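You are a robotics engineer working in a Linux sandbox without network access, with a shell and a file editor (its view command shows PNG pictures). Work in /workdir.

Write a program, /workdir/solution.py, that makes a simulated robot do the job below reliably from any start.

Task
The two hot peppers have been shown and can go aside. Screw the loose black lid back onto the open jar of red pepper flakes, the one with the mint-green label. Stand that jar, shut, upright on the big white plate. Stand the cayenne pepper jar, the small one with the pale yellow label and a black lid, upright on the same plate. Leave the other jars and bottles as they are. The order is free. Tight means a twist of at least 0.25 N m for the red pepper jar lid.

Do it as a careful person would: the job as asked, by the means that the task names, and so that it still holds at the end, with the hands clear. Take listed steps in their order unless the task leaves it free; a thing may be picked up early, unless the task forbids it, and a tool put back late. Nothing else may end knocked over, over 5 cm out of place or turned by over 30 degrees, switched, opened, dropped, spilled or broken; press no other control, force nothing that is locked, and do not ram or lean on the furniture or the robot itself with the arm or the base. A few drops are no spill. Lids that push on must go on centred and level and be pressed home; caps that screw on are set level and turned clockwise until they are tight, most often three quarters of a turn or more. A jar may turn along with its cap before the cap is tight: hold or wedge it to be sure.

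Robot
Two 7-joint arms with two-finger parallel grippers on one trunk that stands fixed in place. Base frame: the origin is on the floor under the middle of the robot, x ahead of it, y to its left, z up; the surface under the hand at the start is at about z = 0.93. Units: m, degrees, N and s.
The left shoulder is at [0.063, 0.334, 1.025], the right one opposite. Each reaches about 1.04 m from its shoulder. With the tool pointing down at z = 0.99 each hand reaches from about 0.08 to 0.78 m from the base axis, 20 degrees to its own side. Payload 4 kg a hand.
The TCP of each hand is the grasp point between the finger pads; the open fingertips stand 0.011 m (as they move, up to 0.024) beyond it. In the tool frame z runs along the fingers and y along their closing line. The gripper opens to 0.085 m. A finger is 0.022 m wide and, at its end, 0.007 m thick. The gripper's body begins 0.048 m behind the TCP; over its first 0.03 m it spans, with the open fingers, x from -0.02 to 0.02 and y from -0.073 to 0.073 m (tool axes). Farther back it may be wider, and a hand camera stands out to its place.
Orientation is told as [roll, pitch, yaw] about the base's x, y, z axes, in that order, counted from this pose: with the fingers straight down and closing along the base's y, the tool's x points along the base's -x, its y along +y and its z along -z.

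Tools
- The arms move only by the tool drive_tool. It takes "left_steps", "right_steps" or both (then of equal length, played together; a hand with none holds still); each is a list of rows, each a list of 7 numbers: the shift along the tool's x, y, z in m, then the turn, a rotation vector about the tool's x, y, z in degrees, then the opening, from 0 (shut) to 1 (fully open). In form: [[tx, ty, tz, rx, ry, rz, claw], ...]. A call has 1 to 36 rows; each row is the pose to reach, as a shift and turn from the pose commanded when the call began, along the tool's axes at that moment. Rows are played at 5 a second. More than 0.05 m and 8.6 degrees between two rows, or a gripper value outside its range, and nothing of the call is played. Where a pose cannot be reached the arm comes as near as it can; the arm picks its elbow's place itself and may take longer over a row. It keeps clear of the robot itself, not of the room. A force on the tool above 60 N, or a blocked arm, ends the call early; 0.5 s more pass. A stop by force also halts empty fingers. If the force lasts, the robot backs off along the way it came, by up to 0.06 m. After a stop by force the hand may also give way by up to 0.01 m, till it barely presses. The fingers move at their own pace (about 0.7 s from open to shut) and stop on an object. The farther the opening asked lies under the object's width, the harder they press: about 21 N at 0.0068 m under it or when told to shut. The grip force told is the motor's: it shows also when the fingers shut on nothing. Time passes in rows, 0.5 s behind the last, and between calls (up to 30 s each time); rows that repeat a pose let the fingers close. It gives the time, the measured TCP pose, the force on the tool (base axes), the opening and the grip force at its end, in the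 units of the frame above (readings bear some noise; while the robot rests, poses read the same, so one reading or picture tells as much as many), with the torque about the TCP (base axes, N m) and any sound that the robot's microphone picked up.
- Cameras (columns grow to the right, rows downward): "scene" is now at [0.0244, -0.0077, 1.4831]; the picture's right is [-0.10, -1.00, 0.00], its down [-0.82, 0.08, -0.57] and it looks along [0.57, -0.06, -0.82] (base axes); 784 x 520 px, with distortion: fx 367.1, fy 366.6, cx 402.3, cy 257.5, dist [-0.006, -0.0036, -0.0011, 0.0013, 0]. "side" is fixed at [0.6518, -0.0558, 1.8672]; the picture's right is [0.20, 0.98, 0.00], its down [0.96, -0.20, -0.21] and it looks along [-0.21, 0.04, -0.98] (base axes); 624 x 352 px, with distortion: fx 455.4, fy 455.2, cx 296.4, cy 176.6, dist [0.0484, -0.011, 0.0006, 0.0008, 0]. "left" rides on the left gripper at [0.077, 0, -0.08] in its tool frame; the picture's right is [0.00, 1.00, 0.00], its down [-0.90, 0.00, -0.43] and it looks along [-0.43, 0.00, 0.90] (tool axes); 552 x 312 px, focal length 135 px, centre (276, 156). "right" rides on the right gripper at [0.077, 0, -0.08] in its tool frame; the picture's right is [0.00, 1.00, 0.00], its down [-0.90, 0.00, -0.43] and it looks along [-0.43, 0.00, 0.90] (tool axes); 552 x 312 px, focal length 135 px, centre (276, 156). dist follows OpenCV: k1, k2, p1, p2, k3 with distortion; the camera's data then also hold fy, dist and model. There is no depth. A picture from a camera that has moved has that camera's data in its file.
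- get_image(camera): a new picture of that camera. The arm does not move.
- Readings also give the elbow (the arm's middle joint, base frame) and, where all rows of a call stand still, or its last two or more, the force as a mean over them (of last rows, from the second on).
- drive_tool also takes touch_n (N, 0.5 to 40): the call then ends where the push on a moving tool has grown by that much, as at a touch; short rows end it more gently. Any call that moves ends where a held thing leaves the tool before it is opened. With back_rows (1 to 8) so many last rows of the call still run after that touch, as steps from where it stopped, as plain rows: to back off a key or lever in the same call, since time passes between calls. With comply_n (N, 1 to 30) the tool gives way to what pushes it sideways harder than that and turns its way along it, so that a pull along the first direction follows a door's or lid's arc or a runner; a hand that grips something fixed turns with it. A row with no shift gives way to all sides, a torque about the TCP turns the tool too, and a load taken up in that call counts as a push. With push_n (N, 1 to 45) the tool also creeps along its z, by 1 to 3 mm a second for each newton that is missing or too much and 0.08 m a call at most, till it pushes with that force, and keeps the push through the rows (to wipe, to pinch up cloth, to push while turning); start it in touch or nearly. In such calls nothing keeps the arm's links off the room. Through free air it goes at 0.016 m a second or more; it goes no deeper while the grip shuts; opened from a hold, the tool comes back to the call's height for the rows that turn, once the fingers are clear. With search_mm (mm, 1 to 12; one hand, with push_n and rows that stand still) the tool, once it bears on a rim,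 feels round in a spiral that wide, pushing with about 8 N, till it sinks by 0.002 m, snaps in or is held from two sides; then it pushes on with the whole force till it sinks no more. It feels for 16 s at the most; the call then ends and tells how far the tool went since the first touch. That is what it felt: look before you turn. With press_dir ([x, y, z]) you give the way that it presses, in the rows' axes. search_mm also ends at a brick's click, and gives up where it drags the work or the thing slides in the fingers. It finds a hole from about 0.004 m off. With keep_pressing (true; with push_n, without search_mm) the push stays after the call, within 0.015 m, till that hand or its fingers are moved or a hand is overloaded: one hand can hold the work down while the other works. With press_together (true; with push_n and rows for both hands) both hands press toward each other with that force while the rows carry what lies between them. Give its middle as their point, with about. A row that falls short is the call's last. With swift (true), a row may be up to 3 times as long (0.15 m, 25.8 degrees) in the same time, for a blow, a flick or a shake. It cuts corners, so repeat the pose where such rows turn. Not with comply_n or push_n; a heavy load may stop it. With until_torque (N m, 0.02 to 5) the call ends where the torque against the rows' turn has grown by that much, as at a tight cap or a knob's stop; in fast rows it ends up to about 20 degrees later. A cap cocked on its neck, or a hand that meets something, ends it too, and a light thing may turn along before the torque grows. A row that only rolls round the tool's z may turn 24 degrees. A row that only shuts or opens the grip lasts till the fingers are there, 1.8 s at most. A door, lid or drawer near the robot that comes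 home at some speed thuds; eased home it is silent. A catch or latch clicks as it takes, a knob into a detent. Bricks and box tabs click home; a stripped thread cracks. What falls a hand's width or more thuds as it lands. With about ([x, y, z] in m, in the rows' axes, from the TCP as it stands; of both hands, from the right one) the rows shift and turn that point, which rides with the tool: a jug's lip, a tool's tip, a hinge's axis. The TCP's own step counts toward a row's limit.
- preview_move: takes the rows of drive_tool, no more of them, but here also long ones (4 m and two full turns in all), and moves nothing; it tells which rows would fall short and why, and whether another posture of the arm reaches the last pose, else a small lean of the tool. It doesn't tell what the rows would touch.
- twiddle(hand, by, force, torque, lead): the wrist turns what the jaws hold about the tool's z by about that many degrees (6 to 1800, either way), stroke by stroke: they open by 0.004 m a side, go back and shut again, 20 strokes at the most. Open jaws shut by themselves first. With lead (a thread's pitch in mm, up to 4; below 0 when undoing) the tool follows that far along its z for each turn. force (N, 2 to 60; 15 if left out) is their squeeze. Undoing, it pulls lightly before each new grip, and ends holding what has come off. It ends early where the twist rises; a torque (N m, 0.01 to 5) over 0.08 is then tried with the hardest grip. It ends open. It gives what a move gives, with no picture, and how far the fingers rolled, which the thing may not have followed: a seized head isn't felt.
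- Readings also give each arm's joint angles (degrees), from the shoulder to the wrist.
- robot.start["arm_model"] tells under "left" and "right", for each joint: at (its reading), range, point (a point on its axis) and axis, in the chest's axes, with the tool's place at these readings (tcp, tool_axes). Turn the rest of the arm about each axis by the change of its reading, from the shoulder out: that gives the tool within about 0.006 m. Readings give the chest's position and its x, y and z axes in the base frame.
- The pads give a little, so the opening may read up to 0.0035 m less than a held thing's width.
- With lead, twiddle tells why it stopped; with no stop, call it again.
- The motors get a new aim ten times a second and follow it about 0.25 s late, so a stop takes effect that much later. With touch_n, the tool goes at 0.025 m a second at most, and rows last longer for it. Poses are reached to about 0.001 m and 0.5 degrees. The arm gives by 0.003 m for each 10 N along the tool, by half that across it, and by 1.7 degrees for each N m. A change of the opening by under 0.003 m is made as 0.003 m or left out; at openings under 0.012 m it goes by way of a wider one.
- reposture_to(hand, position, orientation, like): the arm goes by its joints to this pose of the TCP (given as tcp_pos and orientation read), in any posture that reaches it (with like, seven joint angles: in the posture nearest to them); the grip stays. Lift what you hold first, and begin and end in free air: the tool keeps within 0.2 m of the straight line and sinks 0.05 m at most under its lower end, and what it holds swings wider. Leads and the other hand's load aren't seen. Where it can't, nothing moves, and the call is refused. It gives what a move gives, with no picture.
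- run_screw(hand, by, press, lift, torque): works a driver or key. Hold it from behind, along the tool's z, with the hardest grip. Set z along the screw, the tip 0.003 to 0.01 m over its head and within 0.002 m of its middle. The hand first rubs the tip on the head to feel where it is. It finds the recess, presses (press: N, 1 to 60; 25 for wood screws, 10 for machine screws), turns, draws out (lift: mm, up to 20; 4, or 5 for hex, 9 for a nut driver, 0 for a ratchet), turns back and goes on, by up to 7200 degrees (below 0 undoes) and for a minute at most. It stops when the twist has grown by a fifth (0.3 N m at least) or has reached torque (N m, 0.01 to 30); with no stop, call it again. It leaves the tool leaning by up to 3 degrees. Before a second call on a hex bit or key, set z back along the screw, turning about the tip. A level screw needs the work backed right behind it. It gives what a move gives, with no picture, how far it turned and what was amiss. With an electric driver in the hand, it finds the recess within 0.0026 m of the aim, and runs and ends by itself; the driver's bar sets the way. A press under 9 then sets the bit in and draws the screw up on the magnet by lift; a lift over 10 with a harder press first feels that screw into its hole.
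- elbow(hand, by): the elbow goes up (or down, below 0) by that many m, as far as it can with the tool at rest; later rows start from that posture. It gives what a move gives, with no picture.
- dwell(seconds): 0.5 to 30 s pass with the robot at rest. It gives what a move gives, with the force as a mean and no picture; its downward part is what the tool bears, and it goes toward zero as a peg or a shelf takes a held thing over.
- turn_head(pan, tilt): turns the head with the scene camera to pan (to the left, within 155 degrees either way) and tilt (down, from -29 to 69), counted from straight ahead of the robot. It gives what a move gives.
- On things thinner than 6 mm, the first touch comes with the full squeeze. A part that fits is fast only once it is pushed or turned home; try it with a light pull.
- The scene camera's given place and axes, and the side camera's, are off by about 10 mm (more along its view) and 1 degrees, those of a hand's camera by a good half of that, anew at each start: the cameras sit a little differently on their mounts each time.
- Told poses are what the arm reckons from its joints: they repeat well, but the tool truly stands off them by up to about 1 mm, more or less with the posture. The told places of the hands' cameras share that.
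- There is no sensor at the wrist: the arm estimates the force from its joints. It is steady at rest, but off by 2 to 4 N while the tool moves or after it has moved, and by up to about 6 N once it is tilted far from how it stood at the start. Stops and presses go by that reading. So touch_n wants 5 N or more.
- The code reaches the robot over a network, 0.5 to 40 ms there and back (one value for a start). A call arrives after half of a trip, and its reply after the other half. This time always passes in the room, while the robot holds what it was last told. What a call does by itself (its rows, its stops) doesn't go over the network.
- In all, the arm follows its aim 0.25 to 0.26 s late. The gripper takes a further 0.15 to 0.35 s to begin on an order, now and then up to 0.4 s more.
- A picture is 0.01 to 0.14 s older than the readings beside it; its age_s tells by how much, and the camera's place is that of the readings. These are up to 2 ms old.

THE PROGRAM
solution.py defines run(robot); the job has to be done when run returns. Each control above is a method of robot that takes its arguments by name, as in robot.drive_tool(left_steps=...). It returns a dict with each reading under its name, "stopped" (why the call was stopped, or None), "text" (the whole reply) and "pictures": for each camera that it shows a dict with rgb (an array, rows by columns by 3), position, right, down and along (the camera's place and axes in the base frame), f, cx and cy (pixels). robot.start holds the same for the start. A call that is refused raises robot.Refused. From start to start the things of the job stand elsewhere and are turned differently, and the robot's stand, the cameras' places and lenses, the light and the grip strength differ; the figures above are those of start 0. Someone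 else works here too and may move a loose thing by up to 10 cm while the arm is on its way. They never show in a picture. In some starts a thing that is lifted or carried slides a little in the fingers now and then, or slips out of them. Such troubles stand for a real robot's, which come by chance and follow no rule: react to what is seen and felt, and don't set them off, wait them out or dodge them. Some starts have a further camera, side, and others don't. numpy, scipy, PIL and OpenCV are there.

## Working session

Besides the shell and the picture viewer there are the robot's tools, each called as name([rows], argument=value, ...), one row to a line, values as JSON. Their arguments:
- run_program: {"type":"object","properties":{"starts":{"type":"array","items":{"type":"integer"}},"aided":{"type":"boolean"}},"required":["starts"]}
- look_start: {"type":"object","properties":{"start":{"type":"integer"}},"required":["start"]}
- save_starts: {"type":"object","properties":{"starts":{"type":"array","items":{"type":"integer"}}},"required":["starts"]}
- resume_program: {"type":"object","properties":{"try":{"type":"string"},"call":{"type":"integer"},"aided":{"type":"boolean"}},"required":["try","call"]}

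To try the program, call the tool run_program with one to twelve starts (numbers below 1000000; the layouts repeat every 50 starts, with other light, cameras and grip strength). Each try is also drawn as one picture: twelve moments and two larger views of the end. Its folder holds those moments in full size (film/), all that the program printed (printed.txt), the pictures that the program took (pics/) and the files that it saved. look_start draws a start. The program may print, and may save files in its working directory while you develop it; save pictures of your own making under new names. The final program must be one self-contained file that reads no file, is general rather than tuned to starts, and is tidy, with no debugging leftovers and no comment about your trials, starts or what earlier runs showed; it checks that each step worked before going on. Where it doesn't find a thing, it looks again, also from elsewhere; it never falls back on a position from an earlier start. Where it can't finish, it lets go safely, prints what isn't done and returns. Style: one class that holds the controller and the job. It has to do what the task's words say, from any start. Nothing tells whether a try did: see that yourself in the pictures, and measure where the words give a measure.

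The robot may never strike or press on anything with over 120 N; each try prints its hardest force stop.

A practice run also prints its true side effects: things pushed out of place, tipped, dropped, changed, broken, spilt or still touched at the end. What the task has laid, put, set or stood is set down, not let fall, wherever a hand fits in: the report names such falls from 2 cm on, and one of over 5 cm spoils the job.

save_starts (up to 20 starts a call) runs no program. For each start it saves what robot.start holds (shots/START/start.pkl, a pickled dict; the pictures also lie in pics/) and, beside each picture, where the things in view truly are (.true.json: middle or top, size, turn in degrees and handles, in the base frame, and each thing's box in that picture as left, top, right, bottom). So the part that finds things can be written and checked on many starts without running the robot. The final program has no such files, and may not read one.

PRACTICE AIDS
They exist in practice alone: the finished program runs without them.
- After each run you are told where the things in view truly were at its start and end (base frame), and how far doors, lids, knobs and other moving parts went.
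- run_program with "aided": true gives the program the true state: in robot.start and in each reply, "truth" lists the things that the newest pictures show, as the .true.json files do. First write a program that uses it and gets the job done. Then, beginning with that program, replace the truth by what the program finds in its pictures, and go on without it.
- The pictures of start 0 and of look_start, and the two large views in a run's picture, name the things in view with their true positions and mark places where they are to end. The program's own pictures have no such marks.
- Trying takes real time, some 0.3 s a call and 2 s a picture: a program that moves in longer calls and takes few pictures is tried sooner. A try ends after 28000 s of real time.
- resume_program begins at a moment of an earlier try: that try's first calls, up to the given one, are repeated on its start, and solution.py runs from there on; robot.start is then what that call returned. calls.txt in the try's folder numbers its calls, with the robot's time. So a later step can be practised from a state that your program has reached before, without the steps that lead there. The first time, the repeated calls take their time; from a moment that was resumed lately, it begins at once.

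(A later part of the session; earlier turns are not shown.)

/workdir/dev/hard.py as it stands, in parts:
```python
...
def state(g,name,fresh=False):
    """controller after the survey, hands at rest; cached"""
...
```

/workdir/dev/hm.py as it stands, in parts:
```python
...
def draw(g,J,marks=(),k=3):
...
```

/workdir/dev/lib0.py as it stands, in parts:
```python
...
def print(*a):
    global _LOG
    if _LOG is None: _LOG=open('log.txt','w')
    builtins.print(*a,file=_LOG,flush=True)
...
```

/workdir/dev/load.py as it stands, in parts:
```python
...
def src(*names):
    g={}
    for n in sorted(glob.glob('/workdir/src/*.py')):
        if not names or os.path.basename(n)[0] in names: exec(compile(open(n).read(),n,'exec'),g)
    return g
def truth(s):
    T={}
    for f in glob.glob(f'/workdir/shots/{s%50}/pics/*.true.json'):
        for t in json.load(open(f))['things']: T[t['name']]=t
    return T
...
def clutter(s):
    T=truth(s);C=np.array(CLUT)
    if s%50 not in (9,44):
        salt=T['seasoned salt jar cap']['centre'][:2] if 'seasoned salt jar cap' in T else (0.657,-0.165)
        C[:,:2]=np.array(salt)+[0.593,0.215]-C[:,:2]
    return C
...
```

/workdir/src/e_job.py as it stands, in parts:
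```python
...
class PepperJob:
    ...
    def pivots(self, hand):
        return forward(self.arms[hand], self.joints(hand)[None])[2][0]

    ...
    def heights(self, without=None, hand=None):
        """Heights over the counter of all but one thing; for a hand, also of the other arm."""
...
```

run_program(starts=[43031,43083,43136,43189,43243,43295,43349,43402,43455,43511,43562,41359], aided=true)

```text
start 43031: the program ran to its end; ended at 357 s after 338 calls; force stops 0; side effects: none; picture: runs/030_start43031/film.png
truly, at the start (base frame, m): red pepper jar middle [0.627, -0.028, 0.982], turned -37.0 degrees; dinner plate middle [0.39, -0.374, 0.942], turned -93.0 degrees; cayenne pepper jar middle [0.566, 0.28, 0.982], turned -49.0 degrees; cayenne pepper jar lid middle [0.566, 0.28, 1.029], turned -49.0 degrees; red pepper jar lid middle [0.55, 0.13, 0.938], turned -90.0 degrees; seasoned salt jar cap middle [0.657, -0.165, 0.998], turned -88.0 degrees; seasoned salt jar middle [0.657, -0.165, 0.965], turned -88.0 degrees; stone ground mustard bottle cap middle [0.727, -0.24, 1.086], turned -92.0 degrees; dijon mustard bottle cap middle [0.728, -0.165, 1.045], turned -89.0 degrees; cajun seasoning jar lid middle [0.728, -0.1, 1.027], turned -90.0 degrees; white wine vinegar bottle cap middle [0.791, 0.059, 1.188], turned -85.0 degrees; stone ground mustard bottle middle [0.727, -0.24, 1.011], turned -92.0 degrees; dijon mustard bottle middle [0.728, -0.165, 0.991], turned -89.0 degrees; balsamic vinegar bottle cap middle [0.786, -0.004, 1.187], turned -93.0 degrees; butter block middle [0.751, 0.209, 0.986], turned -91.0 degrees
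truly, at the end (base frame, m): red pepper jar middle [0.391, -0.414, 0.988], turned -84.0 degrees; dinner plate middle [0.39, -0.374, 0.942], turned -93.0 degrees; cayenne pepper jar middle [0.41, -0.341, 0.988], turned -50.0 degrees; red pepper jar lid middle [0.391, -0.414, 1.035], turned -17.0 degrees; cayenne pepper jar lid middle [0.41, -0.341, 1.035], turned -50.0 degrees
truly, parts that move: grinder head turns from 0 (shut) to 360 (open) degrees: -0 at the start, -0 to -0 on the way, -0 at the end

start 43083: the program ran to its end; ended at 322 s after 305 calls; force stops 0; side effects: none; picture: runs/030_start43083/film.png
truly, at the start (base frame, m): red pepper jar middle [0.696, 0.04, 0.982], turned -91.0 degrees; dinner plate middle [0.471, -0.119, 0.942], turned 4.0 degrees; cayenne pepper jar middle [0.77, 0.0, 0.982], turned -104.0 degrees; red pepper jar lid middle [0.65, 0.13, 0.938], turned -90.0 degrees; seasoned salt jar cap middle [0.757, -0.165, 0.998], turned -88.0 degrees; cayenne pepper jar lid middle [0.77, 0.0, 1.029], turned -104.0 degrees; seasoned salt jar middle [0.757, -0.165, 0.965], turned -88.0 degrees
truly, at the end (base frame, m): red pepper jar middle [0.438, -0.141, 0.988], turned -90.0 degrees; dinner plate middle [0.471, -0.119, 0.942], turned 4.0 degrees; cayenne pepper jar middle [0.504, -0.101, 0.988], turned -148.0 degrees
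truly, parts that move: grinder head turns from 0 (shut) to 360 (open) degrees: -0 at the start, -0 to -0 on the way, -0 at the end

start 43136: the program ran to its end; ended at 397 s after 389 calls; force stops 0; side effects: none; picture: runs/030_start43136/film.png
truly, at the start (base frame, m): red pepper jar middle [0.677, -0.107, 0.982], turned -107.0 degrees; dinner plate middle [0.418, -0.146, 0.942], turned 87.0 degrees; cayenne pepper jar middle [0.747, -0.028, 0.982], turned 49.0 degrees; red pepper jar lid middle [0.6, 0.08, 0.938], turned -90.0 degrees; seasoned salt jar cap middle [0.707, -0.215, 0.998], turned -88.0 degrees; seasoned salt jar middle [0.707, -0.215, 0.965], turned -88.0 degrees; stone ground mustard bottle cap middle [0.777, -0.29, 1.086], turned -92.0 degrees; dijon mustard bottle cap middle [0.778, -0.215, 1.045], turned -89.0 degrees; cajun seasoning jar lid middle [0.778, -0.15, 1.027], turned -90.0 degrees; stone ground mustard bottle middle [0.777, -0.29, 1.011], turned -92.0 degrees; dijon mustard bottle middle [0.778, -0.215, 0.991], turned -89.0 degrees; cayenne pepper jar lid middle [0.747, -0.028, 1.029], turned 49.0 degrees; cajun seasoning jar middle [0.778, -0.15, 0.98], turned -90.0 degrees; curry powder jar lid middle [0.785, -0.354, 1.036], turned -92.0 degrees; curry powder jar middle [0.785, -0.354, 0.985], turned -92.0 degrees
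truly, at the end (base frame, m): red pepper jar middle [0.377, -0.144, 0.988], turned -124.0 degrees; dinner plate middle [0.418, -0.146, 0.942], turned 87.0 degrees; cayenne pepper jar middle [0.454, -0.125, 0.988], turned -34.0 degrees
truly, parts that move: grinder head turns from 0 (shut) to 360 (open) degrees: -0 at the start, -0 to -0 on the way, -0 at the end

start 43189: the program ran to its end; ended at 477 s after 437 calls; force stops 0; side effects: none; picture: runs/030_start43189/film.png
truly, at the start (base frame, m): red pepper jar middle [0.905, 0.3, 0.982], turned -4.0 degrees; dinner plate middle [0.411, -0.114, 0.942], turned 160.0 degrees; cayenne pepper jar middle [0.751, 0.31, 0.982], turned -151.0 degrees; red pepper jar lid middle [0.6, 0.13, 0.938], turned -90.0 degrees; seasoned salt jar cap middle [0.707, -0.165, 0.998], turned -88.0 degrees; seasoned salt jar middle [0.707, -0.165, 0.965], turned -88.0 degrees; cajun seasoning jar lid middle [0.778, -0.1, 1.027], turned -90.0 degrees; dijon mustard bottle cap middle [0.778, -0.165, 1.045], turned -89.0 degrees; cajun seasoning jar middle [0.778, -0.1, 0.98], turned -90.0 degrees; balsamic vinegar bottle cap middle [0.836, -0.004, 1.187], turned -93.0 degrees; dijon mustard bottle middle [0.778, -0.165, 0.991], turned -89.0 degrees; stone ground mustard bottle cap middle [0.777, -0.24, 1.086], turned -92.0 degrees; balsamic vinegar bottle middle [0.836, -0.004, 1.062], turned -93.0 degrees; white wine vinegar bottle cap middle [0.841, 0.059, 1.188], turned -85.0 degrees; stone ground mustard bottle middle [0.777, -0.24, 1.011], turned -92.0 degrees; cayenne pepper jar lid middle [0.751, 0.31, 1.029], turned -151.0 degrees
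truly, at the end (base frame, m): red pepper jar middle [0.432, -0.08, 0.988], turned -23.0 degrees; dinner plate middle [0.411, -0.114, 0.942], turned 160.0 degrees; cayenne pepper jar middle [0.378, -0.133, 0.988], turned -164.0 degrees
truly, parts that move: grinder head turns from 0 (shut) to 360 (open) degrees: -0 at the start, -0 to -0 on the way, -0 at the end

start 43243: the program ran to its end; ended at 366 s after 338 calls; force stops 0; side effects: none; picture: runs/030_start43243/film.png
truly, at the start (base frame, m): red pepper jar middle [0.677, 0.237, 0.982], turned 89.0 degrees; dinner plate middle [0.458, -0.194, 0.942], turned 52.0 degrees; cayenne pepper jar middle [0.861, 0.326, 0.982], turned -33.0 degrees; red pepper jar lid middle [0.6, 0.13, 0.938], turned -90.0 degrees; seasoned salt jar cap middle [0.707, -0.165, 0.998], turned -88.0 degrees; seasoned salt jar middle [0.707, -0.165, 0.965], turned -88.0 degrees; cajun seasoning jar lid middle [0.778, -0.101, 1.027], turned -90.0 degrees; butter block middle [0.801, 0.209, 0.986], turned -91.0 degrees; dijon mustard bottle cap middle [0.778, -0.166, 1.045], turned -89.0 degrees
truly, at the end (base frame, m): red pepper jar middle [0.438, -0.227, 0.988], turned 89.0 degrees; dinner plate middle [0.458, -0.194, 0.942], turned 52.0 degrees; cayenne pepper jar middle [0.458, -0.155, 0.988], turned -57.0 degrees
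truly, parts that move: grinder head turns from 0 (shut) to 360 (open) degrees: -0 at the start, -0 to -0 on the way, -0 at the end

start 43295: the program ran to its end; ended at 378 s after 331 calls; force stops 0; side effects: none; picture: runs/030_start43295/film.png
truly, at the start (base frame, m): red pepper jar middle [0.844, 0.302, 0.982], turned 28.0 degrees; dinner plate middle [0.415, -0.321, 0.942], turned -88.0 degrees; cayenne pepper jar middle [0.598, 0.231, 0.982], turned -90.0 degrees; cayenne pepper jar lid middle [0.598, 0.231, 1.029], turned -90.0 degrees; red pepper jar lid middle [0.6, 0.13, 0.938], turned -90.0 degrees; seasoned salt jar cap middle [0.707, -0.165, 0.998], turned -88.0 degrees; seasoned salt jar middle [0.707, -0.165, 0.965], turned -88.0 degrees; cajun seasoning jar lid middle [0.778, -0.101, 1.027], turned -90.0 degrees; dijon mustard bottle cap middle [0.778, -0.166, 1.045], turned -89.0 degrees; cajun seasoning jar middle [0.778, -0.101, 0.98], turned -90.0 degrees; stone ground mustard bottle cap middle [0.776, -0.24, 1.086], turned -92.0 degrees; dijon mustard bottle middle [0.778, -0.166, 0.991], turned -89.0 degrees
truly, at the end (base frame, m): red pepper jar middle [0.416, -0.361, 0.988], turned 29.0 degrees; dinner plate middle [0.415, -0.321, 0.942], turned -88.0 degrees; cayenne pepper jar middle [0.415, -0.283, 0.988], turned -104.0 degrees; red pepper jar lid middle [0.416, -0.361, 1.035], turned 30.0 degrees; cayenne pepper jar lid middle [0.415, -0.283, 1.035], turned -104.0 degrees
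truly, parts that move: grinder head turns from 0 (shut) to 360 (open) degrees: -0 at the start, -0 to -0 on the way, -0 at the end

start 43349: the program ran to its end; ended at 364 s after 336 calls; force stops 0; side effects: none; picture: runs/030_start43349/film.png
truly, at the start (base frame, m): red pepper jar middle [0.747, 0.284, 0.982], turned 47.0 degrees; dinner plate middle [0.387, -0.332, 0.942], turned -123.0 degrees; cayenne pepper jar middle [0.616, 0.224, 0.982], turned 120.0 degrees; red pepper jar lid middle [0.55, 0.08, 0.938], turned -90.0 degrees; cayenne pepper jar lid middle [0.616, 0.224, 1.029], turned 120.0 degrees; seasoned salt jar cap middle [0.657, -0.215, 0.998], turned -88.0 degrees; seasoned salt jar middle [0.657, -0.215, 0.965], turned -88.0 degrees; cajun seasoning jar lid middle [0.728, -0.15, 1.027], turned -90.0 degrees; dijon mustard bottle cap middle [0.728, -0.215, 1.045], turned -89.0 degrees; balsamic vinegar bottle cap middle [0.786, -0.054, 1.187], turned -93.0 degrees; cajun seasoning jar middle [0.728, -0.15, 0.98], turned -90.0 degrees; white wine vinegar bottle cap middle [0.791, 0.009, 1.188], turned -85.0 degrees; stone ground mustard bottle cap middle [0.727, -0.29, 1.086], turned -92.0 degrees; dijon mustard bottle middle [0.728, -0.215, 0.991], turned -89.0 degrees; balsamic vinegar bottle middle [0.786, -0.054, 1.062], turned -93.0 degrees
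truly, at the end (base frame, m): red pepper jar middle [0.369, -0.366, 0.988], turned 9.0 degrees; dinner plate middle [0.387, -0.332, 0.942], turned -123.0 degrees; cayenne pepper jar middle [0.407, -0.299, 0.988], turned 112.0 degrees; red pepper jar lid middle [0.369, -0.366, 1.035], turned -4.0 degrees; cayenne pepper jar lid middle [0.407, -0.299, 1.035], turned 112.0 degrees
truly, parts that move: grinder head turns from 0 (shut) to 360 (open) degrees: -0 at the start, -0 to -0 on the way, -0 at the end

start 43402: the program ran to its end; ended at 355 s after 336 calls; force stops 0; side effects: none; picture: runs/030_start43402/film.png
truly, at the start (base frame, m): red pepper jar middle [0.667, 0.052, 0.982], turned -128.0 degrees; dinner plate middle [0.406, -0.098, 0.942], turned 83.0 degrees; cayenne pepper jar middle [0.629, -0.072, 0.982], turned 66.0 degrees; red pepper jar lid middle [0.55, 0.13, 0.938], turned -90.0 degrees; cayenne pepper jar lid middle [0.629, -0.072, 1.029], turned 66.0 degrees; butter block middle [0.751, 0.209, 0.986], turned -91.0 degrees; seasoned salt jar cap middle [0.657, -0.165, 0.998], turned -88.0 degrees; butter block middle [0.749, 0.208, 0.949], turned -89.0 degrees; white wine vinegar bottle cap middle [0.791, 0.059, 1.188], turned -85.0 degrees; tallow jar lid middle [0.797, 0.136, 1.045], turned -77.0 degrees; white wine vinegar bottle middle [0.791, 0.059, 1.062], turned -85.0 degrees; balsamic vinegar bottle cap middle [0.786, -0.005, 1.187], turned -93.0 degrees; tallow jar middle [0.797, 0.136, 0.989], turned -77.0 degrees; seasoned salt jar middle [0.657, -0.165, 0.965], turned -88.0 degrees; balsamic vinegar bottle middle [0.786, -0.005, 1.062], turned -93.0 degrees; stone ground mustard bottle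 cap middle [0.726, -0.24, 1.086], turned -92.0 degrees
truly, at the end (base frame, m): red pepper jar middle [0.386, -0.131, 0.988], turned -144.0 degrees; dinner plate middle [0.406, -0.098, 0.942], turned 83.0 degrees; cayenne pepper jar middle [0.427, -0.065, 0.988], turned 76.0 degrees
truly, parts that move: grinder head turns from 0 (shut) to 360 (open) degrees: -0 at the start, -0 to -0 on the way, -0 at the end

start 43455: the program ran to its end; ended at 333 s after 302 calls; force stops 0; side effects: none; picture: runs/030_start43455/film.png
truly, at the start (base frame, m): red pepper jar middle [0.635, 0.245, 0.982], turned -97.0 degrees; dinner plate middle [0.345, -0.332, 0.942], turned -94.0 degrees; cayenne pepper jar middle [0.686, 0.006, 0.982], turned 118.0 degrees; seasoned salt jar cap middle [0.657, -0.165, 0.998], turned -88.0 degrees; seasoned salt jar middle [0.657, -0.165, 0.965], turned -88.0 degrees; cayenne pepper jar lid middle [0.686, 0.006, 1.029], turned 117.0 degrees; red pepper jar lid middle [0.55, 0.13, 0.938], turned -90.0 degrees; cajun seasoning jar lid middle [0.728, -0.1, 1.027], turned -90.0 degrees; dijon mustard bottle cap middle [0.728, -0.165, 1.045], turned -89.0 degrees; stone ground mustard bottle cap middle [0.727, -0.24, 1.086], turned -92.0 degrees; cajun seasoning jar middle [0.728, -0.1, 0.98], turned -90.0 degrees; dijon mustard bottle middle [0.728, -0.165, 0.991], turned -89.0 degrees; stone ground mustard bottle middle [0.727, -0.24, 1.011], turned -92.0 degrees; curry powder jar lid middle [0.735, -0.304, 1.036], turned -92.0 degrees; balsamic vinegar bottle cap middle [0.786, -0.004, 1.187], turned -93.0 degrees; balsamic vinegar bottle middle [0.786, -0.004, 1.062], turned -93.0 degrees
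truly, at the end (base frame, m): red pepper jar middle [0.326, -0.365, 0.988], turned -143.0 degrees; dinner plate middle [0.345, -0.332, 0.942], turned -94.0 degrees; cayenne pepper jar middle [0.366, -0.299, 0.988], turned 34.0 degrees; red pepper jar lid middle [0.326, -0.365, 1.035], turned 47.0 degrees; cayenne pepper jar lid middle [0.366, -0.299, 1.035], turned 34.0 degrees
truly, parts that move: grinder head turns from 0 (shut) to 360 (open) degrees: -0 at the start, -0 to -0 on the way, -0 at the end

start 43511: the program ran to its end; ended at 356 s after 329 calls; force stops 0; side effects: none; picture: runs/030_start43511/film.png
truly, at the start (base frame, m): red pepper jar middle [0.709, 0.1, 0.982], turned 21.0 degrees; dinner plate middle [0.369, -0.217, 0.942], turned 65.0 degrees; cayenne pepper jar middle [0.7, 0.349, 0.982], turned 28.0 degrees; seasoned salt jar cap middle [0.657, -0.115, 0.998], turned -88.0 degrees; seasoned salt jar middle [0.657, -0.115, 0.965], turned -88.0 degrees; red pepper jar lid middle [0.55, 0.18, 0.938], turned -90.0 degrees; dijon mustard bottle cap middle [0.728, -0.116, 1.045], turned -89.0 degrees; stone ground mustard bottle cap middle [0.726, -0.19, 1.086], turned -92.0 degrees; cajun seasoning jar lid middle [0.728, -0.051, 1.027], turned -90.0 degrees; dijon mustard bottle middle [0.728, -0.116, 0.991], turned -89.0 degrees; cajun seasoning jar middle [0.728, -0.051, 0.98], turned -90.0 degrees; stone ground mustard bottle middle [0.726, -0.19, 1.011], turned -92.0 degrees; curry powder jar lid middle [0.735, -0.255, 1.036], turned -92.0 degrees; balsamic vinegar bottle cap middle [0.786, 0.045, 1.187], turned -93.0 degrees
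truly, at the end (base frame, m): red pepper jar middle [0.371, -0.258, 0.988], turned 19.0 degrees; dinner plate middle [0.369, -0.217, 0.942], turned 65.0 degrees; cayenne pepper jar middle [0.37, -0.18, 0.988], turned 6.0 degrees; red pepper jar lid middle [0.371, -0.258, 1.035], turned 31.0 degrees
truly, parts that move: grinder head turns from 0 (shut) to 360 (open) degrees: -0 at the start, -0 to -0 on the way, -0 at the end

start 43562: the program ran to its end; ended at 360 s after 354 calls; force stops 0; side effects: none; picture: runs/030_start43562/film.png
truly, at the start (base frame, m): red pepper jar middle [0.759, 0.353, 0.982], turned 165.0 degrees; dinner plate middle [0.391, -0.191, 0.942], turned -40.0 degrees; cayenne pepper jar middle [0.653, 0.1, 0.982], turned -115.0 degrees; seasoned salt jar cap middle [0.657, -0.115, 0.998], turned -88.0 degrees; cayenne pepper jar lid middle [0.653, 0.1, 1.029], turned -115.0 degrees; seasoned salt jar middle [0.657, -0.115, 0.965], turned -88.0 degrees; dijon mustard bottle cap middle [0.728, -0.116, 1.045], turned -89.0 degrees; stone ground mustard bottle cap middle [0.726, -0.19, 1.086], turned -92.0 degrees; cajun seasoning jar lid middle [0.728, -0.051, 1.027], turned -90.0 degrees; red pepper jar lid middle [0.55, 0.18, 0.938], turned -90.0 degrees; dijon mustard bottle middle [0.728, -0.116, 0.991], turned -89.0 degrees; cajun seasoning jar middle [0.728, -0.051, 0.98], turned -90.0 degrees; stone ground mustard bottle middle [0.726, -0.19, 1.011], turned -92.0 degrees; balsamic vinegar bottle cap middle [0.786, 0.045, 1.187], turned -93.0 degrees; curry powder jar lid middle [0.735, -0.255, 1.036], turned -92.0 degrees
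truly, at the end (base frame, m): red pepper jar middle [0.372, -0.226, 0.988], turned 139.0 degrees; dinner plate middle [0.391, -0.191, 0.942], turned -40.0 degrees; cayenne pepper jar middle [0.423, -0.173, 0.988], turned -169.0 degrees
truly, parts that move: grinder head turns from 0 (shut) to 360 (open) degrees: -0 at the start, -0 to -0 on the way, -0 at the end

start 41359: the program ran to its end; ended at 671 s after 510 calls; force stops 0; side effects: none; picture: runs/030_start41359/film.png
truly, at the start (base frame, m): red pepper jar middle [0.322, 0.037, 0.982], turned 110.0 degrees; dinner plate middle [0.862, 0.11, 0.942], turned -7.0 degrees; cayenne pepper jar middle [0.538, 0.076, 0.982], turned 148.0 degrees; balsamic vinegar bottle cap middle [0.463, 0.055, 1.187], turned 87.0 degrees; avocado oil bottle cap middle [0.372, -0.144, 1.196], turned 87.0 degrees; tallow jar lid middle [0.453, -0.086, 1.045], turned 103.0 degrees; butter block middle [0.499, -0.159, 0.986], turned 89.0 degrees; pepper grinder cap middle [0.392, 0.216, 1.037], turned 90.0 degrees; avocado oil bottle middle [0.372, -0.144, 1.067], turned 87.0 degrees; oregano jar lid middle [0.428, 0.168, 1.027], turned 104.0 degrees; grinder head middle [0.392, 0.216, 1.022], turned to -0.0 degrees (shut 0.0, open 360.0); garlic powder jar lid middle [0.337, 0.26, 1.032], turned 86.0 degrees; olive oil bottle cap middle [0.322, -0.211, 1.189], turned 92.0 degrees; white wine vinegar bottle cap middle [0.459, -0.009, 1.188], turned 95.0 degrees; sea salt canister lid middle [0.312, -0.041, 1.136], turned 93.0 degrees; butter block middle [0.501, -0.158, 0.949], turned 91.0 degrees
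truly, at the end (base frame, m): red pepper jar middle [0.883, 0.145, 0.988], turned 171.0 degrees; dinner plate middle [0.862, 0.11, 0.942], turned -7.0 degrees; cayenne pepper jar middle [0.829, 0.091, 0.988], turned 126.0 degrees; curry powder jar lid middle [0.515, 0.355, 1.036], turned 88.0 degrees; turmeric jar lid middle [0.412, 0.321, 1.042], turned 58.0 degrees; stone ground mustard bottle cap middle [0.523, 0.29, 1.086], turned 88.0 degrees; curry powder jar middle [0.515, 0.355, 0.985], turned 88.0 degrees; olive oil bottle cap middle [0.322, -0.211, 1.189], turned 92.0 degrees; turmeric jar middle [0.412, 0.321, 0.988], turned 58.0 degrees; garlic powder jar lid middle [0.337, 0.26, 1.032], turned 86.0 degrees; stone ground mustard bottle middle [0.523, 0.29, 1.011], turned 88.0 degrees
truly, parts that move: grinder head turns from 0 (shut) to 360 (open) degrees: -0 at the start, -0 to -0 on the way, -0 at the end
```

```bash
cd /workdir; python3 dev/sm.py 030 | cut -c1-330
```

```text
030_start41359 survey L:red L:lid R:red L:lid search s0.14 s0.15 s0.39 L:red survey L:cay R:cay cpu266 | turn 265 dz=0.047
030_start43031 survey L:red R:red L:lid search s0.05 s0.02 s0.84 L:red L:cay cpu72 | turn 272 dz=0.047
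030_start43083 survey R:red R:red L:lid search s0.08 s0.04 s0.68 L:red L:cay cpu54 | turn 273 dz=0.047
030_start43136 survey R:red R:red L:lid search s0.14 s0.26 s0.94 L:red L:cay slid cpu82 | turn 273 dz=0.047 slip@323 red 4mm tilt2 slip@363 cay 8mm tilt0
030_start43189 survey L:cay survey L:red slid R:red L:lid s0.01 s0.04 s0.57 L:red cpu146 | turn 267 dz=0.047 slip@241 red 28mm tilt2
030_start43243 survey L:red R:red L:lid search s0.04 s0.03 s0.71 L:red L:cay cpu78 | turn 273 dz=0.047
030_start43295 survey L:red R:red L:lid search s0.06 s0.12 s0.61 L:red L:cay cpu75 | turn 272 dz=0.047
030_start43349 survey L:red R:red L:lid search s0.05 s0.06 s0.44 L:red L:cay cpu69 | turn 268 dz=0.047
030_start43402 survey L:red R:red L:lid search s0.05 s0.04 s0.47 L:red L:cay cpu69 | turn 271 dz=0.047 slip@164 redL 0mm tilt10 slip@167 redL 1mm tilt0
030_start43455 survey R:red L:lid search s-0.06 s0.09 s0.45 L:red L:cay cpu53 | turn 270 dz=0.047
030_start43511 survey R:red R:red L:lid search s0.1 s0.08 s0.75 L:red L:cay cpu77 | turn 273 dz=0.047
030_start43562 survey L:red R:red L:lid search s0.0 s0.02 s0.71 L:red L:cay slid slid cpu62 | turn 272 dz=0.047 slip@95 red 5mm tilt1 slip@324 cay 5mm tilt1 slip@334 cay 6mm tilt3
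```

```bash
cd /workdir && ls shots | tr '\n' ' ' | cut -c1-400; echo; ls runs | grep -E "start[0-9]*(18|68|47|97)$"; python3 - <<'EOF'
import json,glob
for s in (18,47):
    seen={}
    for f in glob.glob(f'shots/{s}/pics/*.true.json'):
        d=json.load(open(f))
        items = d if isinstance(d,list) else d.get('things',d)
        for t in items:
            seen[t['name']]=t
    print(s)
    for n,t in seen.items():
        print('  ',n,t.get('middle') or t.get('top'),t.get('size'))
EOF
```

```text
0 1 10 109 11 118 12 13 14 15 16 17 18 19 2 20 21 22 23 24 25 26 27 28 29 3 30 31 32 33 34 35 36 37 38 39 4 40 41 42 43 44 45 46 47 48 49 5 50 51 59 6 68 7 8 9 

005_start18
006_start18
011_start218
011_start247
018_start218
021_start297
18
   red pepper jar None [0.048, 0.048, 0.103]
   dinner plate None [0.27, 0.266, 0.025]
   cayenne pepper jar None [0.048, 0.048, 0.103]
   red pepper jar lid None [0.049, 0.049, 0.016]
   cayenne pepper jar lid None [0.049, 0.049, 0.016]
   seasoned salt jar cap None [0.038, 0.037, 0.013]
   seasoned salt jar None [0.069, 0.069, 0.071]
   stone ground mustard bottle cap None [0.035, 0.034, 0.019]
   dijon mustard bottle cap None [0.04, 0.04, 0.02]
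   butter block None [0.071, 0.108, 0.038]
   cajun seasoning jar lid None [0.048, 0.048, 0.014]
   stone ground mustard bottle None [0.072, 0.043, 0.162]
   dijon mustard bottle None [0.074, 0.046, 0.121]
47
   red pepper jar None [0.048, 0.048, 0.103]
   dinner plate None [0.27, 0.266, 0.025]
   cayenne pepper jar None [0.048, 0.048, 0.103]
   cayenne pepper jar lid None [0.049, 0.049, 0.016]
   red pepper jar lid None [0.049, 0.049, 0.016]
   seasoned salt jar cap None [0.038, 0.037, 0.013]
   seasoned salt jar None [0.069, 0.069, 0.071]
   stone ground mustard bottle cap None [0.035, 0.034, 0.019]
   dijon mustard bottle cap None [0.04, 0.04, 0.02]
   cajun seasoning jar lid None [0.048, 0.048, 0.014]
   stone ground mustard bottle None [0.072, 0.043, 0.162]
   dijon mustard bottle None [0.074, 0.046, 0.121]
   cajun seasoning jar None [0.047, 0.047, 0.101]
   curry powder jar lid None [0.045, 0.044, 0.014]
```

look_start(start=18)

```text
time: 0.0
left_tcp_pos: [0.3985, 0.2294, 1.1443]
left_orientation: [0.0, 0.0, 0.0]
left_contact_force: [0.0, 0.0, 0.0]
left_wrist_torque: [0.0, 0.0, 0.0]
left_width: 0.0851
left_grasp_force: 0.1
left_joint angles: [-37.2, 14.6, -70.0, 81.4, 13.7, 93.4, 148.6]
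left_elbow: [0.1341, 0.3979, 1.4329]
right_tcp_pos: [0.3618, -0.1033, 1.1445]
right_orientation: [0.1, -0.1, 0.1]
right_contact_force: [0.0, 0.0, 0.0]
right_wrist_torque: [0.0, 0.0, 0.0]
right_width: 0.0851
right_grasp_force: 0.0
right_joint angles: [35.5, 8.7, -1.5, 78.9, 0.2, 92.3, 143.1]
right_elbow: [0.115, -0.2981, 1.4411]
chest position: [-0.0, -0.0001, 1.0247]
chest axes: [[1.0, -0.0002, 0.0], [0.0002, 1.0, 0.0], [0.0, 0.0, 1.0]]
head pan, tilt: [-19.3, 52.8]
pictures: runs/031_start18/pics/000_scene.png, runs/031_start18/pics/000_right.png, runs/031_start18/pics/000_left.png, runs/031_start18/pics/000_side.png
```

```bash
cd /workdir && ls shots/18 shots/18/pics; head -c 600 shots/18/pics/000_scene.true.json; echo; cat dev/load.py | head -70; cat dev/tight.py | head -60
```

```text
shots/18:
pics
start.pkl

shots/18/pics:
000_left.json
000_left.png
000_left.true.json
000_right.json
000_right.png
000_right.true.json
000_scene.json
000_scene.png
000_scene.true.json
000_side.json
000_side.png
000_side.true.json
{"time_s": 0.0, "things": [{"name": "red pepper jar", "centre": [0.953, 0.029, 0.982], "size": [0.048, 0.048, 0.103], "yaw": 126.0, "tilt": 0, "foot_top_z": [0.93, 1.033], "box": [217, 60, 252, 112]}, {"name": "dinner plate", "centre": [0.452, -0.196, 0.942], "size": [0.27, 0.266, 0.025], "yaw": 46.0, "tilt": 0, "foot_top_z": [0.93, 0.955], "box": [332, 176, 491, 299]}, {"name": "cayenne pepper jar", "centre": [0.752, 0.178, 0.982], "size": [0.048, 0.048, 0.103], "yaw": 178.0, "tilt": 0, "foot_top_z": [0.93, 1.033], "box": [146, 140, 191, 188]}, {"name": "red pepper jar lid", "centre": [0.6, 0
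import pickle,json,glob,sys,time,os
import numpy as np,cv2
np.set_printoptions(precision=3,suppress=True,linewidth=170)
def src(*names):
    g={}
    for n in sorted(glob.glob('/workdir/src/*.py')):
        if not names or os.path.basename(n)[0] in names: exec(compile(open(n).read(),n,'exec'),g)
    return g
def truth(s):
    T={}
    for f in glob.glob(f'/workdir/shots/{s%50}/pics/*.true.json'):
        for t in json.load(open(f))['things']: T[t['name']]=t
    return T
def covers(g,state,arms):
    from scipy.spatial.transform import Rotation
    C=[]
    for h in ('left','right'):
        R=Rotation.from_euler('xyz',state[h+'_orientation'],degrees=True).as_matrix()@g['FINGERS_DOWN']
        C+=[(h,k,p.reshape(-1,3)@R.T+state[h+'_tcp_pos']) for k,p in enumerate(g['hand_parts'](state[h+'_width']))]
        P=g['forward'](arms[h],np.radians([state[h+'_joint angles']]))[2][0];cube=g['combine'](*[(-.045,.045)]*3)
        C+=[(h,20,np.r_[P[a]+cube,P[b]+cube]) for a,b in ((1,3),(3,5),(5,6))]
    return C
def views(g,run,skip=()):
    d=pickle.load(open(f'/workdir/runs/{run}/data.pkl','rb'))
    arms={h:g['make_arm'](d['start']['arm_model'][h],np.array(d['start']['chest position'])) for h in ('left','right')}
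    M={c:np.zeros(6) for c in ('left','right','scene')}
    V=[g['make_view'](v['cam'],v,M[v['cam']],[c for h,k,c in covers(g,v['state'],arms) if h!=v['cam'] or k<7]) for i,v in enumerate(d['views']) if v['cam']!='side' and i not in skip]
    return V,M,d
def picmap(run):
    run=os.path.basename(glob.glob(f'/workdir/runs/{run}*')[0])
    d=pickle.load(open(f'/workdir/runs/{run}/rec.pkl','rb'))
    fs=sorted((f for f in glob.glob(f'/workdir/runs/{run}/pics/*.png') if not os.path.basename(f).startswith('000')),key=lambda f:int(os.path.basename(f).split('_')[0]))
    ks=[(i+1,c) for i,(n,k,o) in enumerate(d['calls']) if not isinstance(o,str) for c in o['pictures']]
    assert len(ks)==len(fs),(len(ks),len(fs))
    return {k:f for (k,c),f in zip(ks,fs)}
class Replay:
    replay=1
    class Refused(Exception): pass
    class End(BaseException): pass
    def __init__(s,run,strict=False):
        d=pickle.load(open(f'/workdir/runs/{run}/rec.pkl','rb'));s.start=d['start'];s.calls=d['calls'];s.i=0;s.run=run
        s.pics={i+1:f'/workdir/runs/{run}/pics/{i+1:03d}_{k.get("camera")}.png' for i,(n,k,o) in enumerate(s.calls)} if run.startswith('011') else picmap(run)
        if not run.startswith('011'):
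            s.start['pictures']={c:dict(json.load(open(f'/workdir/runs/{run}/pics/000_{c}.json')),rgb=cv2.imread(f'/workdir/runs/{run}/pics/000_{c}.png')[...,::-1]) for c in ('left','right')}
    def __getattr__(s,name):
        def call(**kw):
            if s.i>=len(s.calls): raise s.End()
            n,k,o=s.calls[s.i];s.i+=1
            if n!=name or k.get('camera')!=kw.get('camera'): print('DIVERGED',s.i,n,name); raise s.End()
            if isinstance(o,str): raise s.Refused(o)
            return dict(o,pictures={c:dict(p,rgb=cv2.imread(s.pics[s.i])[...,::-1]) for c,p in o['pictures'].items()})
        return call
CLUT=[(0.372,-0.144,.03,.277),(0.322,-0.211,.03,.27),(0.312,-0.041,.035,.21),(0.453,-0.086,.036,.122),(0.459,-0.009,.028,.27),(0.464,0.054,.025,.27),(0.428,0.167,.024,.105),(0.392,0.216,.022,.115),(0.522,0.215,.025,.125),(0.522,0.15,.024,.105),(0.412,0.321,.024,.12),(0.515,0.354,.024,.114),(0.523,0.29,.025,.165),(0.337,0.26,.024,.11),(0.593,0.215,.028,.074),(0.5,-0.159,.02,.075),(0.47,-0.159,.02,.075),(0.53,-0.159,.02,.075)]
def clutter(s):
    T=truth(s);C=np.array(CLUT)
    if s%50 not in (9,44):
        salt=T['seasoned salt jar cap']['centre'][:2] if 'seasoned salt jar cap' in T else (0.657,-0.165)
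        C[:,:2]=np.array(salt)+[0.593,0.215]-C[:,:2]
    return C
def survey(g,run,fresh=False):
    r=Replay(run);J=g['PepperJob'](r)
    import itertools
    V=[]
    for n,k,o in r.calls[:41]:
        if n=='get_image':
            r.i=[c[2] is o for c in r.calls].index(True);V.append(J.view(k['camera']))
            if len(V)==25:break
        else:J.reading=o
    f=f'/tmp/cal_{run}.pkl'
    if os.path.exists(f) and not fresh:
import sys;sys.path.insert(0,'dev')
from hard import *
g=src();g['dbg']=lambda *a:None
for name,th in (('028_start41359','cayenne'),('022_start359','cayenne'),('018_start218','pepper'),('021_start297','pepper'),('021_start294','pepper'),('021_start294','cayenne')):
    J=state(g,name);T=getattr(J,th);grips,_=g['grips_on'](T)
    for snug,op in ((.005,.064),(0,.064),(0,.056)):
        g['SNUG']=snug;g['OPENING']=op;o=[]
        for h in('left','right'):
            H=J.heights(T,h);clear=g['lowest'](grips,g['hand_points'](op),g['widen'](H,snug))<=grips[:,2]
            c=J.weigh(h,grips,H)[0];ok=np.isfinite(c)
            o.append(f"{h} clear {clear.sum()} ok {ok.sum()} {sorted({(int(a),int(b)) for a,b in grips[ok][:,3:5]})[:5]}")
        print(name,th,T.foot[:2],snug,op,*o)
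```

View /workdir/runs/031_start18/pics/000_side.png

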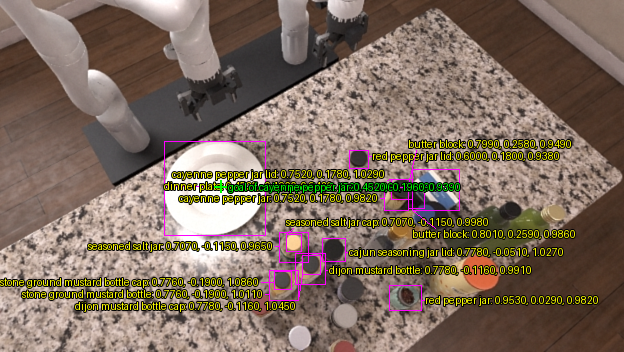

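```bash
cd /workdir && cat dev/hard.py; cat dev/hm.py; python3 - <<'EOF'
import sys;sys.path.insert(0,'dev')
from load import *
for s in (18,47):
    T=truth(s);print(s,T['red pepper jar']['centre'],T['cayenne pepper jar']['centre'],T['dinner plate']['centre']);print(clutter(s))
EOF
```

```text
import sys;sys.path.insert(0,'dev')
from load import *
from hm import draw
from scipy.spatial.transform import Rotation
def state(g,name,fresh=False):
    """controller after the survey, hands at rest; cached"""
    f=f'/tmp/state_{name}.pkl';d=g.get('dbg');g['dbg']=lambda *a:None
    if os.path.exists(f) and not fresh:
        S=pickle.load(open(f,'rb'));r=type('R',(),dict(start=S['start'],Refused=Exception))();J=g['PepperJob'](r)
        J.reading=S['reading'];J.counter=S['counter'];J.clutter=S['clutter']
        for n,(foot,axis) in S['things'].items(): getattr(J,n).foot=foot;getattr(J,n).axis=axis
    else:
        if name.startswith('011'):
            J,V=survey(g,name);J.reading=dict(J.reading,time=0);J.clutter=np.full((200,300),1,np.float32);J.survey(V)
        else: J,V=surveyed(g,name)
        for h in ('left','right'):
            p=J.rest(h);q0=np.radians([-g['SIDE'][h]*p[3],10,0,60,0,100,0])
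            q=g['follow'](J.arms[h],q0,np.tile(p,(1,12,1)))[0][0,-1]
            J.reading=dict(J.reading);J.reading[h+'_tcp_pos']=p[:3];J.reading[h+'_joint angles']=np.degrees(q);J.reading[h+'_orientation']=g['orientation'](p)
        rd={k:v for k,v in J.reading.items() if k not in('pictures','truth')}
        pickle.dump(dict(start={k:v for k,v in J.robot.start.items() if k not in('pictures','truth')},reading=rd,counter=J.counter,clutter=J.clutter,things={n:(getattr(J,n).foot,getattr(J,n).axis) for n in('plate','pepper','cayenne','lid')}),open(f,'wb'))
    J.within_reach=lambda *a:True
    g['dbg']=d
    return J
HARD=['018_start209','021_start294','018_start218','021_start297']
if __name__=='__main__':
    g=src();ims=[]
    for n in HARD:
        J=state(g,n,True);im=draw(g,J,k=4)[:,150:1050][:760]
        ims.append(im);print(n,[(t.name,t.foot) for t in J.loose_things()])
    cv2.imwrite('pics/v.png',np.vstack([np.hstack(ims[:2]),np.hstack(ims[2:])]))
import sys;sys.path.insert(0,'dev')
from load import *
def draw(g,J,marks=(),k=3):
    H=J.heights();im=cv2.applyColorMap(np.uint8(np.clip(H/.29,0,1)*255),cv2.COLORMAP_TURBO);im[(H==0)]=(235,235,235);im[(~J.counter)&(H==0)]=(120,120,120)
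    im=cv2.resize(im[::-1,::-1],None,fx=k,fy=k,interpolation=cv2.INTER_NEAREST)
    P=lambda p:(int((0.75-p[1])/.005*k),int((1.15-p[0])/.005*k))
    for x in np.arange(.2,1.15,.1):cv2.line(im,P((x,.75)),P((x,-.75)),(180,180,180));cv2.putText(im,'%.1f'%x,P((x,.74)),0,.4,(0,0,0))
    for y in np.arange(-.7,.71,.1):cv2.line(im,P((.15,y)),P((1.15,y)),(180,180,180));cv2.putText(im,'%.1f'%y,P((1.12,y)),0,.4,(0,0,0))
    for t in J.placed_things():cv2.circle(im,P(t.foot),int(t.radius/.005*k),(255,0,255),2);cv2.putText(im,t.name[:3],P(t.foot),0,.5,(0,0,0),2)
    for p,txt in marks:cv2.circle(im,P(p),3,(0,0,255),-1);cv2.putText(im,txt,P(p),0,.35,(0,0,0))
    return im
if __name__=='__main__':
    g=src();g['dbg']=lambda *a:None
    cv2.imwrite('pics/v.png',np.hstack([draw(g,surveyed(g,r)[0]) for r in sys.argv[1:]]))
18 [0.953, 0.029, 0.982] [0.752, 0.178, 0.982] [0.452, -0.196, 0.942]
[[ 0.928  0.244  0.03   0.277]
 [ 0.978  0.311  0.03   0.27 ]
 [ 0.988  0.141  0.035  0.21 ]
 [ 0.847  0.186  0.036  0.122]
 [ 0.841  0.109  0.028  0.27 ]
 [ 0.836  0.046  0.025  0.27 ]
 [ 0.872 -0.067  0.024  0.105]
 [ 0.908 -0.116  0.022  0.115]
 [ 0.778 -0.115  0.025  0.125]
 [ 0.778 -0.05   0.024  0.105]
 [ 0.888 -0.221  0.024  0.12 ]
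 [ 0.785 -0.254  0.024  0.114]
 [ 0.777 -0.19   0.025  0.165]
 [ 0.963 -0.16   0.024  0.11 ]
 [ 0.707 -0.115  0.028  0.074]
 [ 0.8    0.259  0.02   0.075]
 [ 0.83   0.259  0.02   0.075]
 [ 0.77   0.259  0.02   0.075]]
47 [0.928, 0.0, 0.982] [0.571, 0.253, 0.982] [0.374, -0.278, 0.942]
[[ 0.878  0.194  0.03   0.277]
 [ 0.928  0.261  0.03   0.27 ]
 [ 0.938  0.091  0.035  0.21 ]
 [ 0.797  0.136  0.036  0.122]
 [ 0.791  0.059  0.028  0.27 ]
 [ 0.786 -0.004  0.025  0.27 ]
 [ 0.822 -0.117  0.024  0.105]
 [ 0.858 -0.166  0.022  0.115]
 [ 0.728 -0.165  0.025  0.125]
 [ 0.728 -0.1    0.024  0.105]
 [ 0.838 -0.271  0.024  0.12 ]
 [ 0.735 -0.304  0.024  0.114]
 [ 0.727 -0.24   0.025  0.165]
 [ 0.913 -0.21   0.024  0.11 ]
 [ 0.657 -0.165  0.028  0.074]
 [ 0.75   0.209  0.02   0.075]
 [ 0.78   0.209  0.02   0.075]
 [ 0.72   0.209  0.02   0.075]]
```

```bash
cd /workdir && cat > dev/far.py <<'EOF'
import sys;sys.path.insert(0,'dev')
from hard import *
g=src();g['dbg']=lambda *a:None
ims=[]
for name,s in (('018_start218',18),('021_start297',47)):
    J=state(g,name);T=J.pepper;h='right'
    H=J.heights(T,h)
    G=g['grid'](.005);HT=np.zeros_like(H)
    for x,y,r,hh in clutter(s): HT=np.maximum(HT,np.float32(hh)*(np.hypot(G[...,0]-x,G[...,1]-y)<r))
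    print(name,T.foot,J.arms[h].pivots[1])
    for tilt in (52,56,60,64,68,75):
        row=[]
        for hd in range(15,66,5):
            p=np.r_[T.foot+np.r_[0,0,.083],hd,tilt,0][None]
            w=np.linalg.norm(p[0,:3]-.31*g['tool_axes'](p)[0,:,2]-J.arms[h].pivots[1])
            a=(p[0,2]-g['lowest'](p,g['hand_points'](.064),g['widen'](H,.0)))[0]
            b=(p[0,2]-g['lowest'](p,g['hand_points'](.064),g['widen'](HT,.005)))[0]
            row.append(f"{hd}:{w*1000:.0f}/{a*1000:.0f}/{b*1000:.0f}")
        print(tilt,*row)
    im=draw(g,J,k=8)
    for x,y,r,hh in clutter(s): cv2.circle(im,(int((0.75-y)/.005*8),int((1.15-x)/.005*8)),int(r/.005*8),(255,255,255),2)
    ims.append(im[150:900,800:1700])
cv2.imwrite('pics/v.png',np.hstack(ims))
EOF
python3 dev/far.py
```

```text
018_start218 [0.951 0.029 0.93 ] [ 0.063 -0.334  1.025]
52 15:740/-171/-174 20:738/-179/-165 25:738/-188/-165 30:740/-188/-164 35:745/-196/-164 40:752/-186/-173 45:762/-123/-173 50:773/-84/-164 55:786/-44/-16 60:801/-44/-16 65:817/-59/-16
56 15:724/-178/-181 20:721/-187/-172 25:721/-176/-172 30:724/-192/-169 35:729/-200/-177 40:737/-184/-177 45:747/-154/-177 50:759/-107/-158 55:773/-60/-23 60:789/-51/-23 65:807/-43/-23
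60 15:709/-188/-189 20:706/-193/-178 25:706/-182/-178 30:709/-196/-174 35:715/-182/-181 40:723/-186/-181 45:734/-141/-174 50:746/-82/-144 55:761/-60/-30 60:778/-61/-30 65:797/-68/-30
64 15:695/-195/-197 20:692/-200/-185 25:693/-188/-185 30:696/-200/-179 35:702/-194/-185 40:710/-189/-185 45:721/-177/-179 50:735/-106/-155 55:751/-65/-37 60:769/-84/-37 65:788/-99/-37
68 15:683/-202/-205 20:680/-199/-192 25:681/-194/-192 30:684/-204/-184 35:690/-197/-189 40:699/-192/-189 45:711/-149/-184 50:725/-101/-172 55:742/-94/-44 60:760/-94/-44 65:780/-109/-44
75 15:667/-213/-218 20:664/-218/-203 25:664/-204/-203 30:668/-212/-193 35:674/-215/-197 40:684/-197/-197 45:696/-157/-193 50:712/-118/-56 55:729/-113/-56 60:749/-113/-56 65:770/-114/-56
021_start297 [0.924 0.001 0.93 ] [ 0.06  -0.335  1.025]
52 15:708/-227/-174 20:707/-218/-166 25:707/-218/-156 30:710/-218/-126 35:716/-210/-62 40:723/-105/14 45:733/-130/7 50:745/4/14 55:759/-0/7 60:774/-48/14 65:790/-0/28
56 15:692/-226/-181 20:690/-217/-167 25:691/-217/-163 30:694/-217/-155 35:700/-208/-70 40:708/-208/-2 45:718/-136/-2 50:731/-131/-2 55:746/-80/-2 60:762/-70/-2 65:780/2/19
60 15:677/-226/-189 20:675/-226/-183 25:675/-216/-171 30:679/-216/-163 35:685/-207/-86 40:694/-207/-12 45:705/-168/-12 50:719/-137/-12 55:734/-81/-12 60:751/-48/-12 65:770/-23/-5
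64 15:663/-225/-197 20:661/-225/-191 25:662/-215/-178 30:665/-215/-172 35:672/-205/-173 40:681/-205/-173 45:693/-174/-21 50:707/-143/-21 55:724/-45/-21 60:742/-79/-21 65:762/-45/-15
68 15:651/-224/-205 20:649/-224/-200 25:650/-224/-186 30:653/-214/-176 35:660/-204/-179 40:670/-165/-179 45:683/-181/-179 50:697/-184/-30 55:715/-43/-30 60:734/-87/-30 65:754/-58/-26
75 15:635/-223/-215 20:632/-223/-211 25:633/-222/-200 30:637/-222/-187 35:644/-212/-189 40:655/-164/-189 45:668/-179/-189 50:684/-194/-46 55:702/-77/-46 60:722/-82/-46 65:744/-70/-43
```

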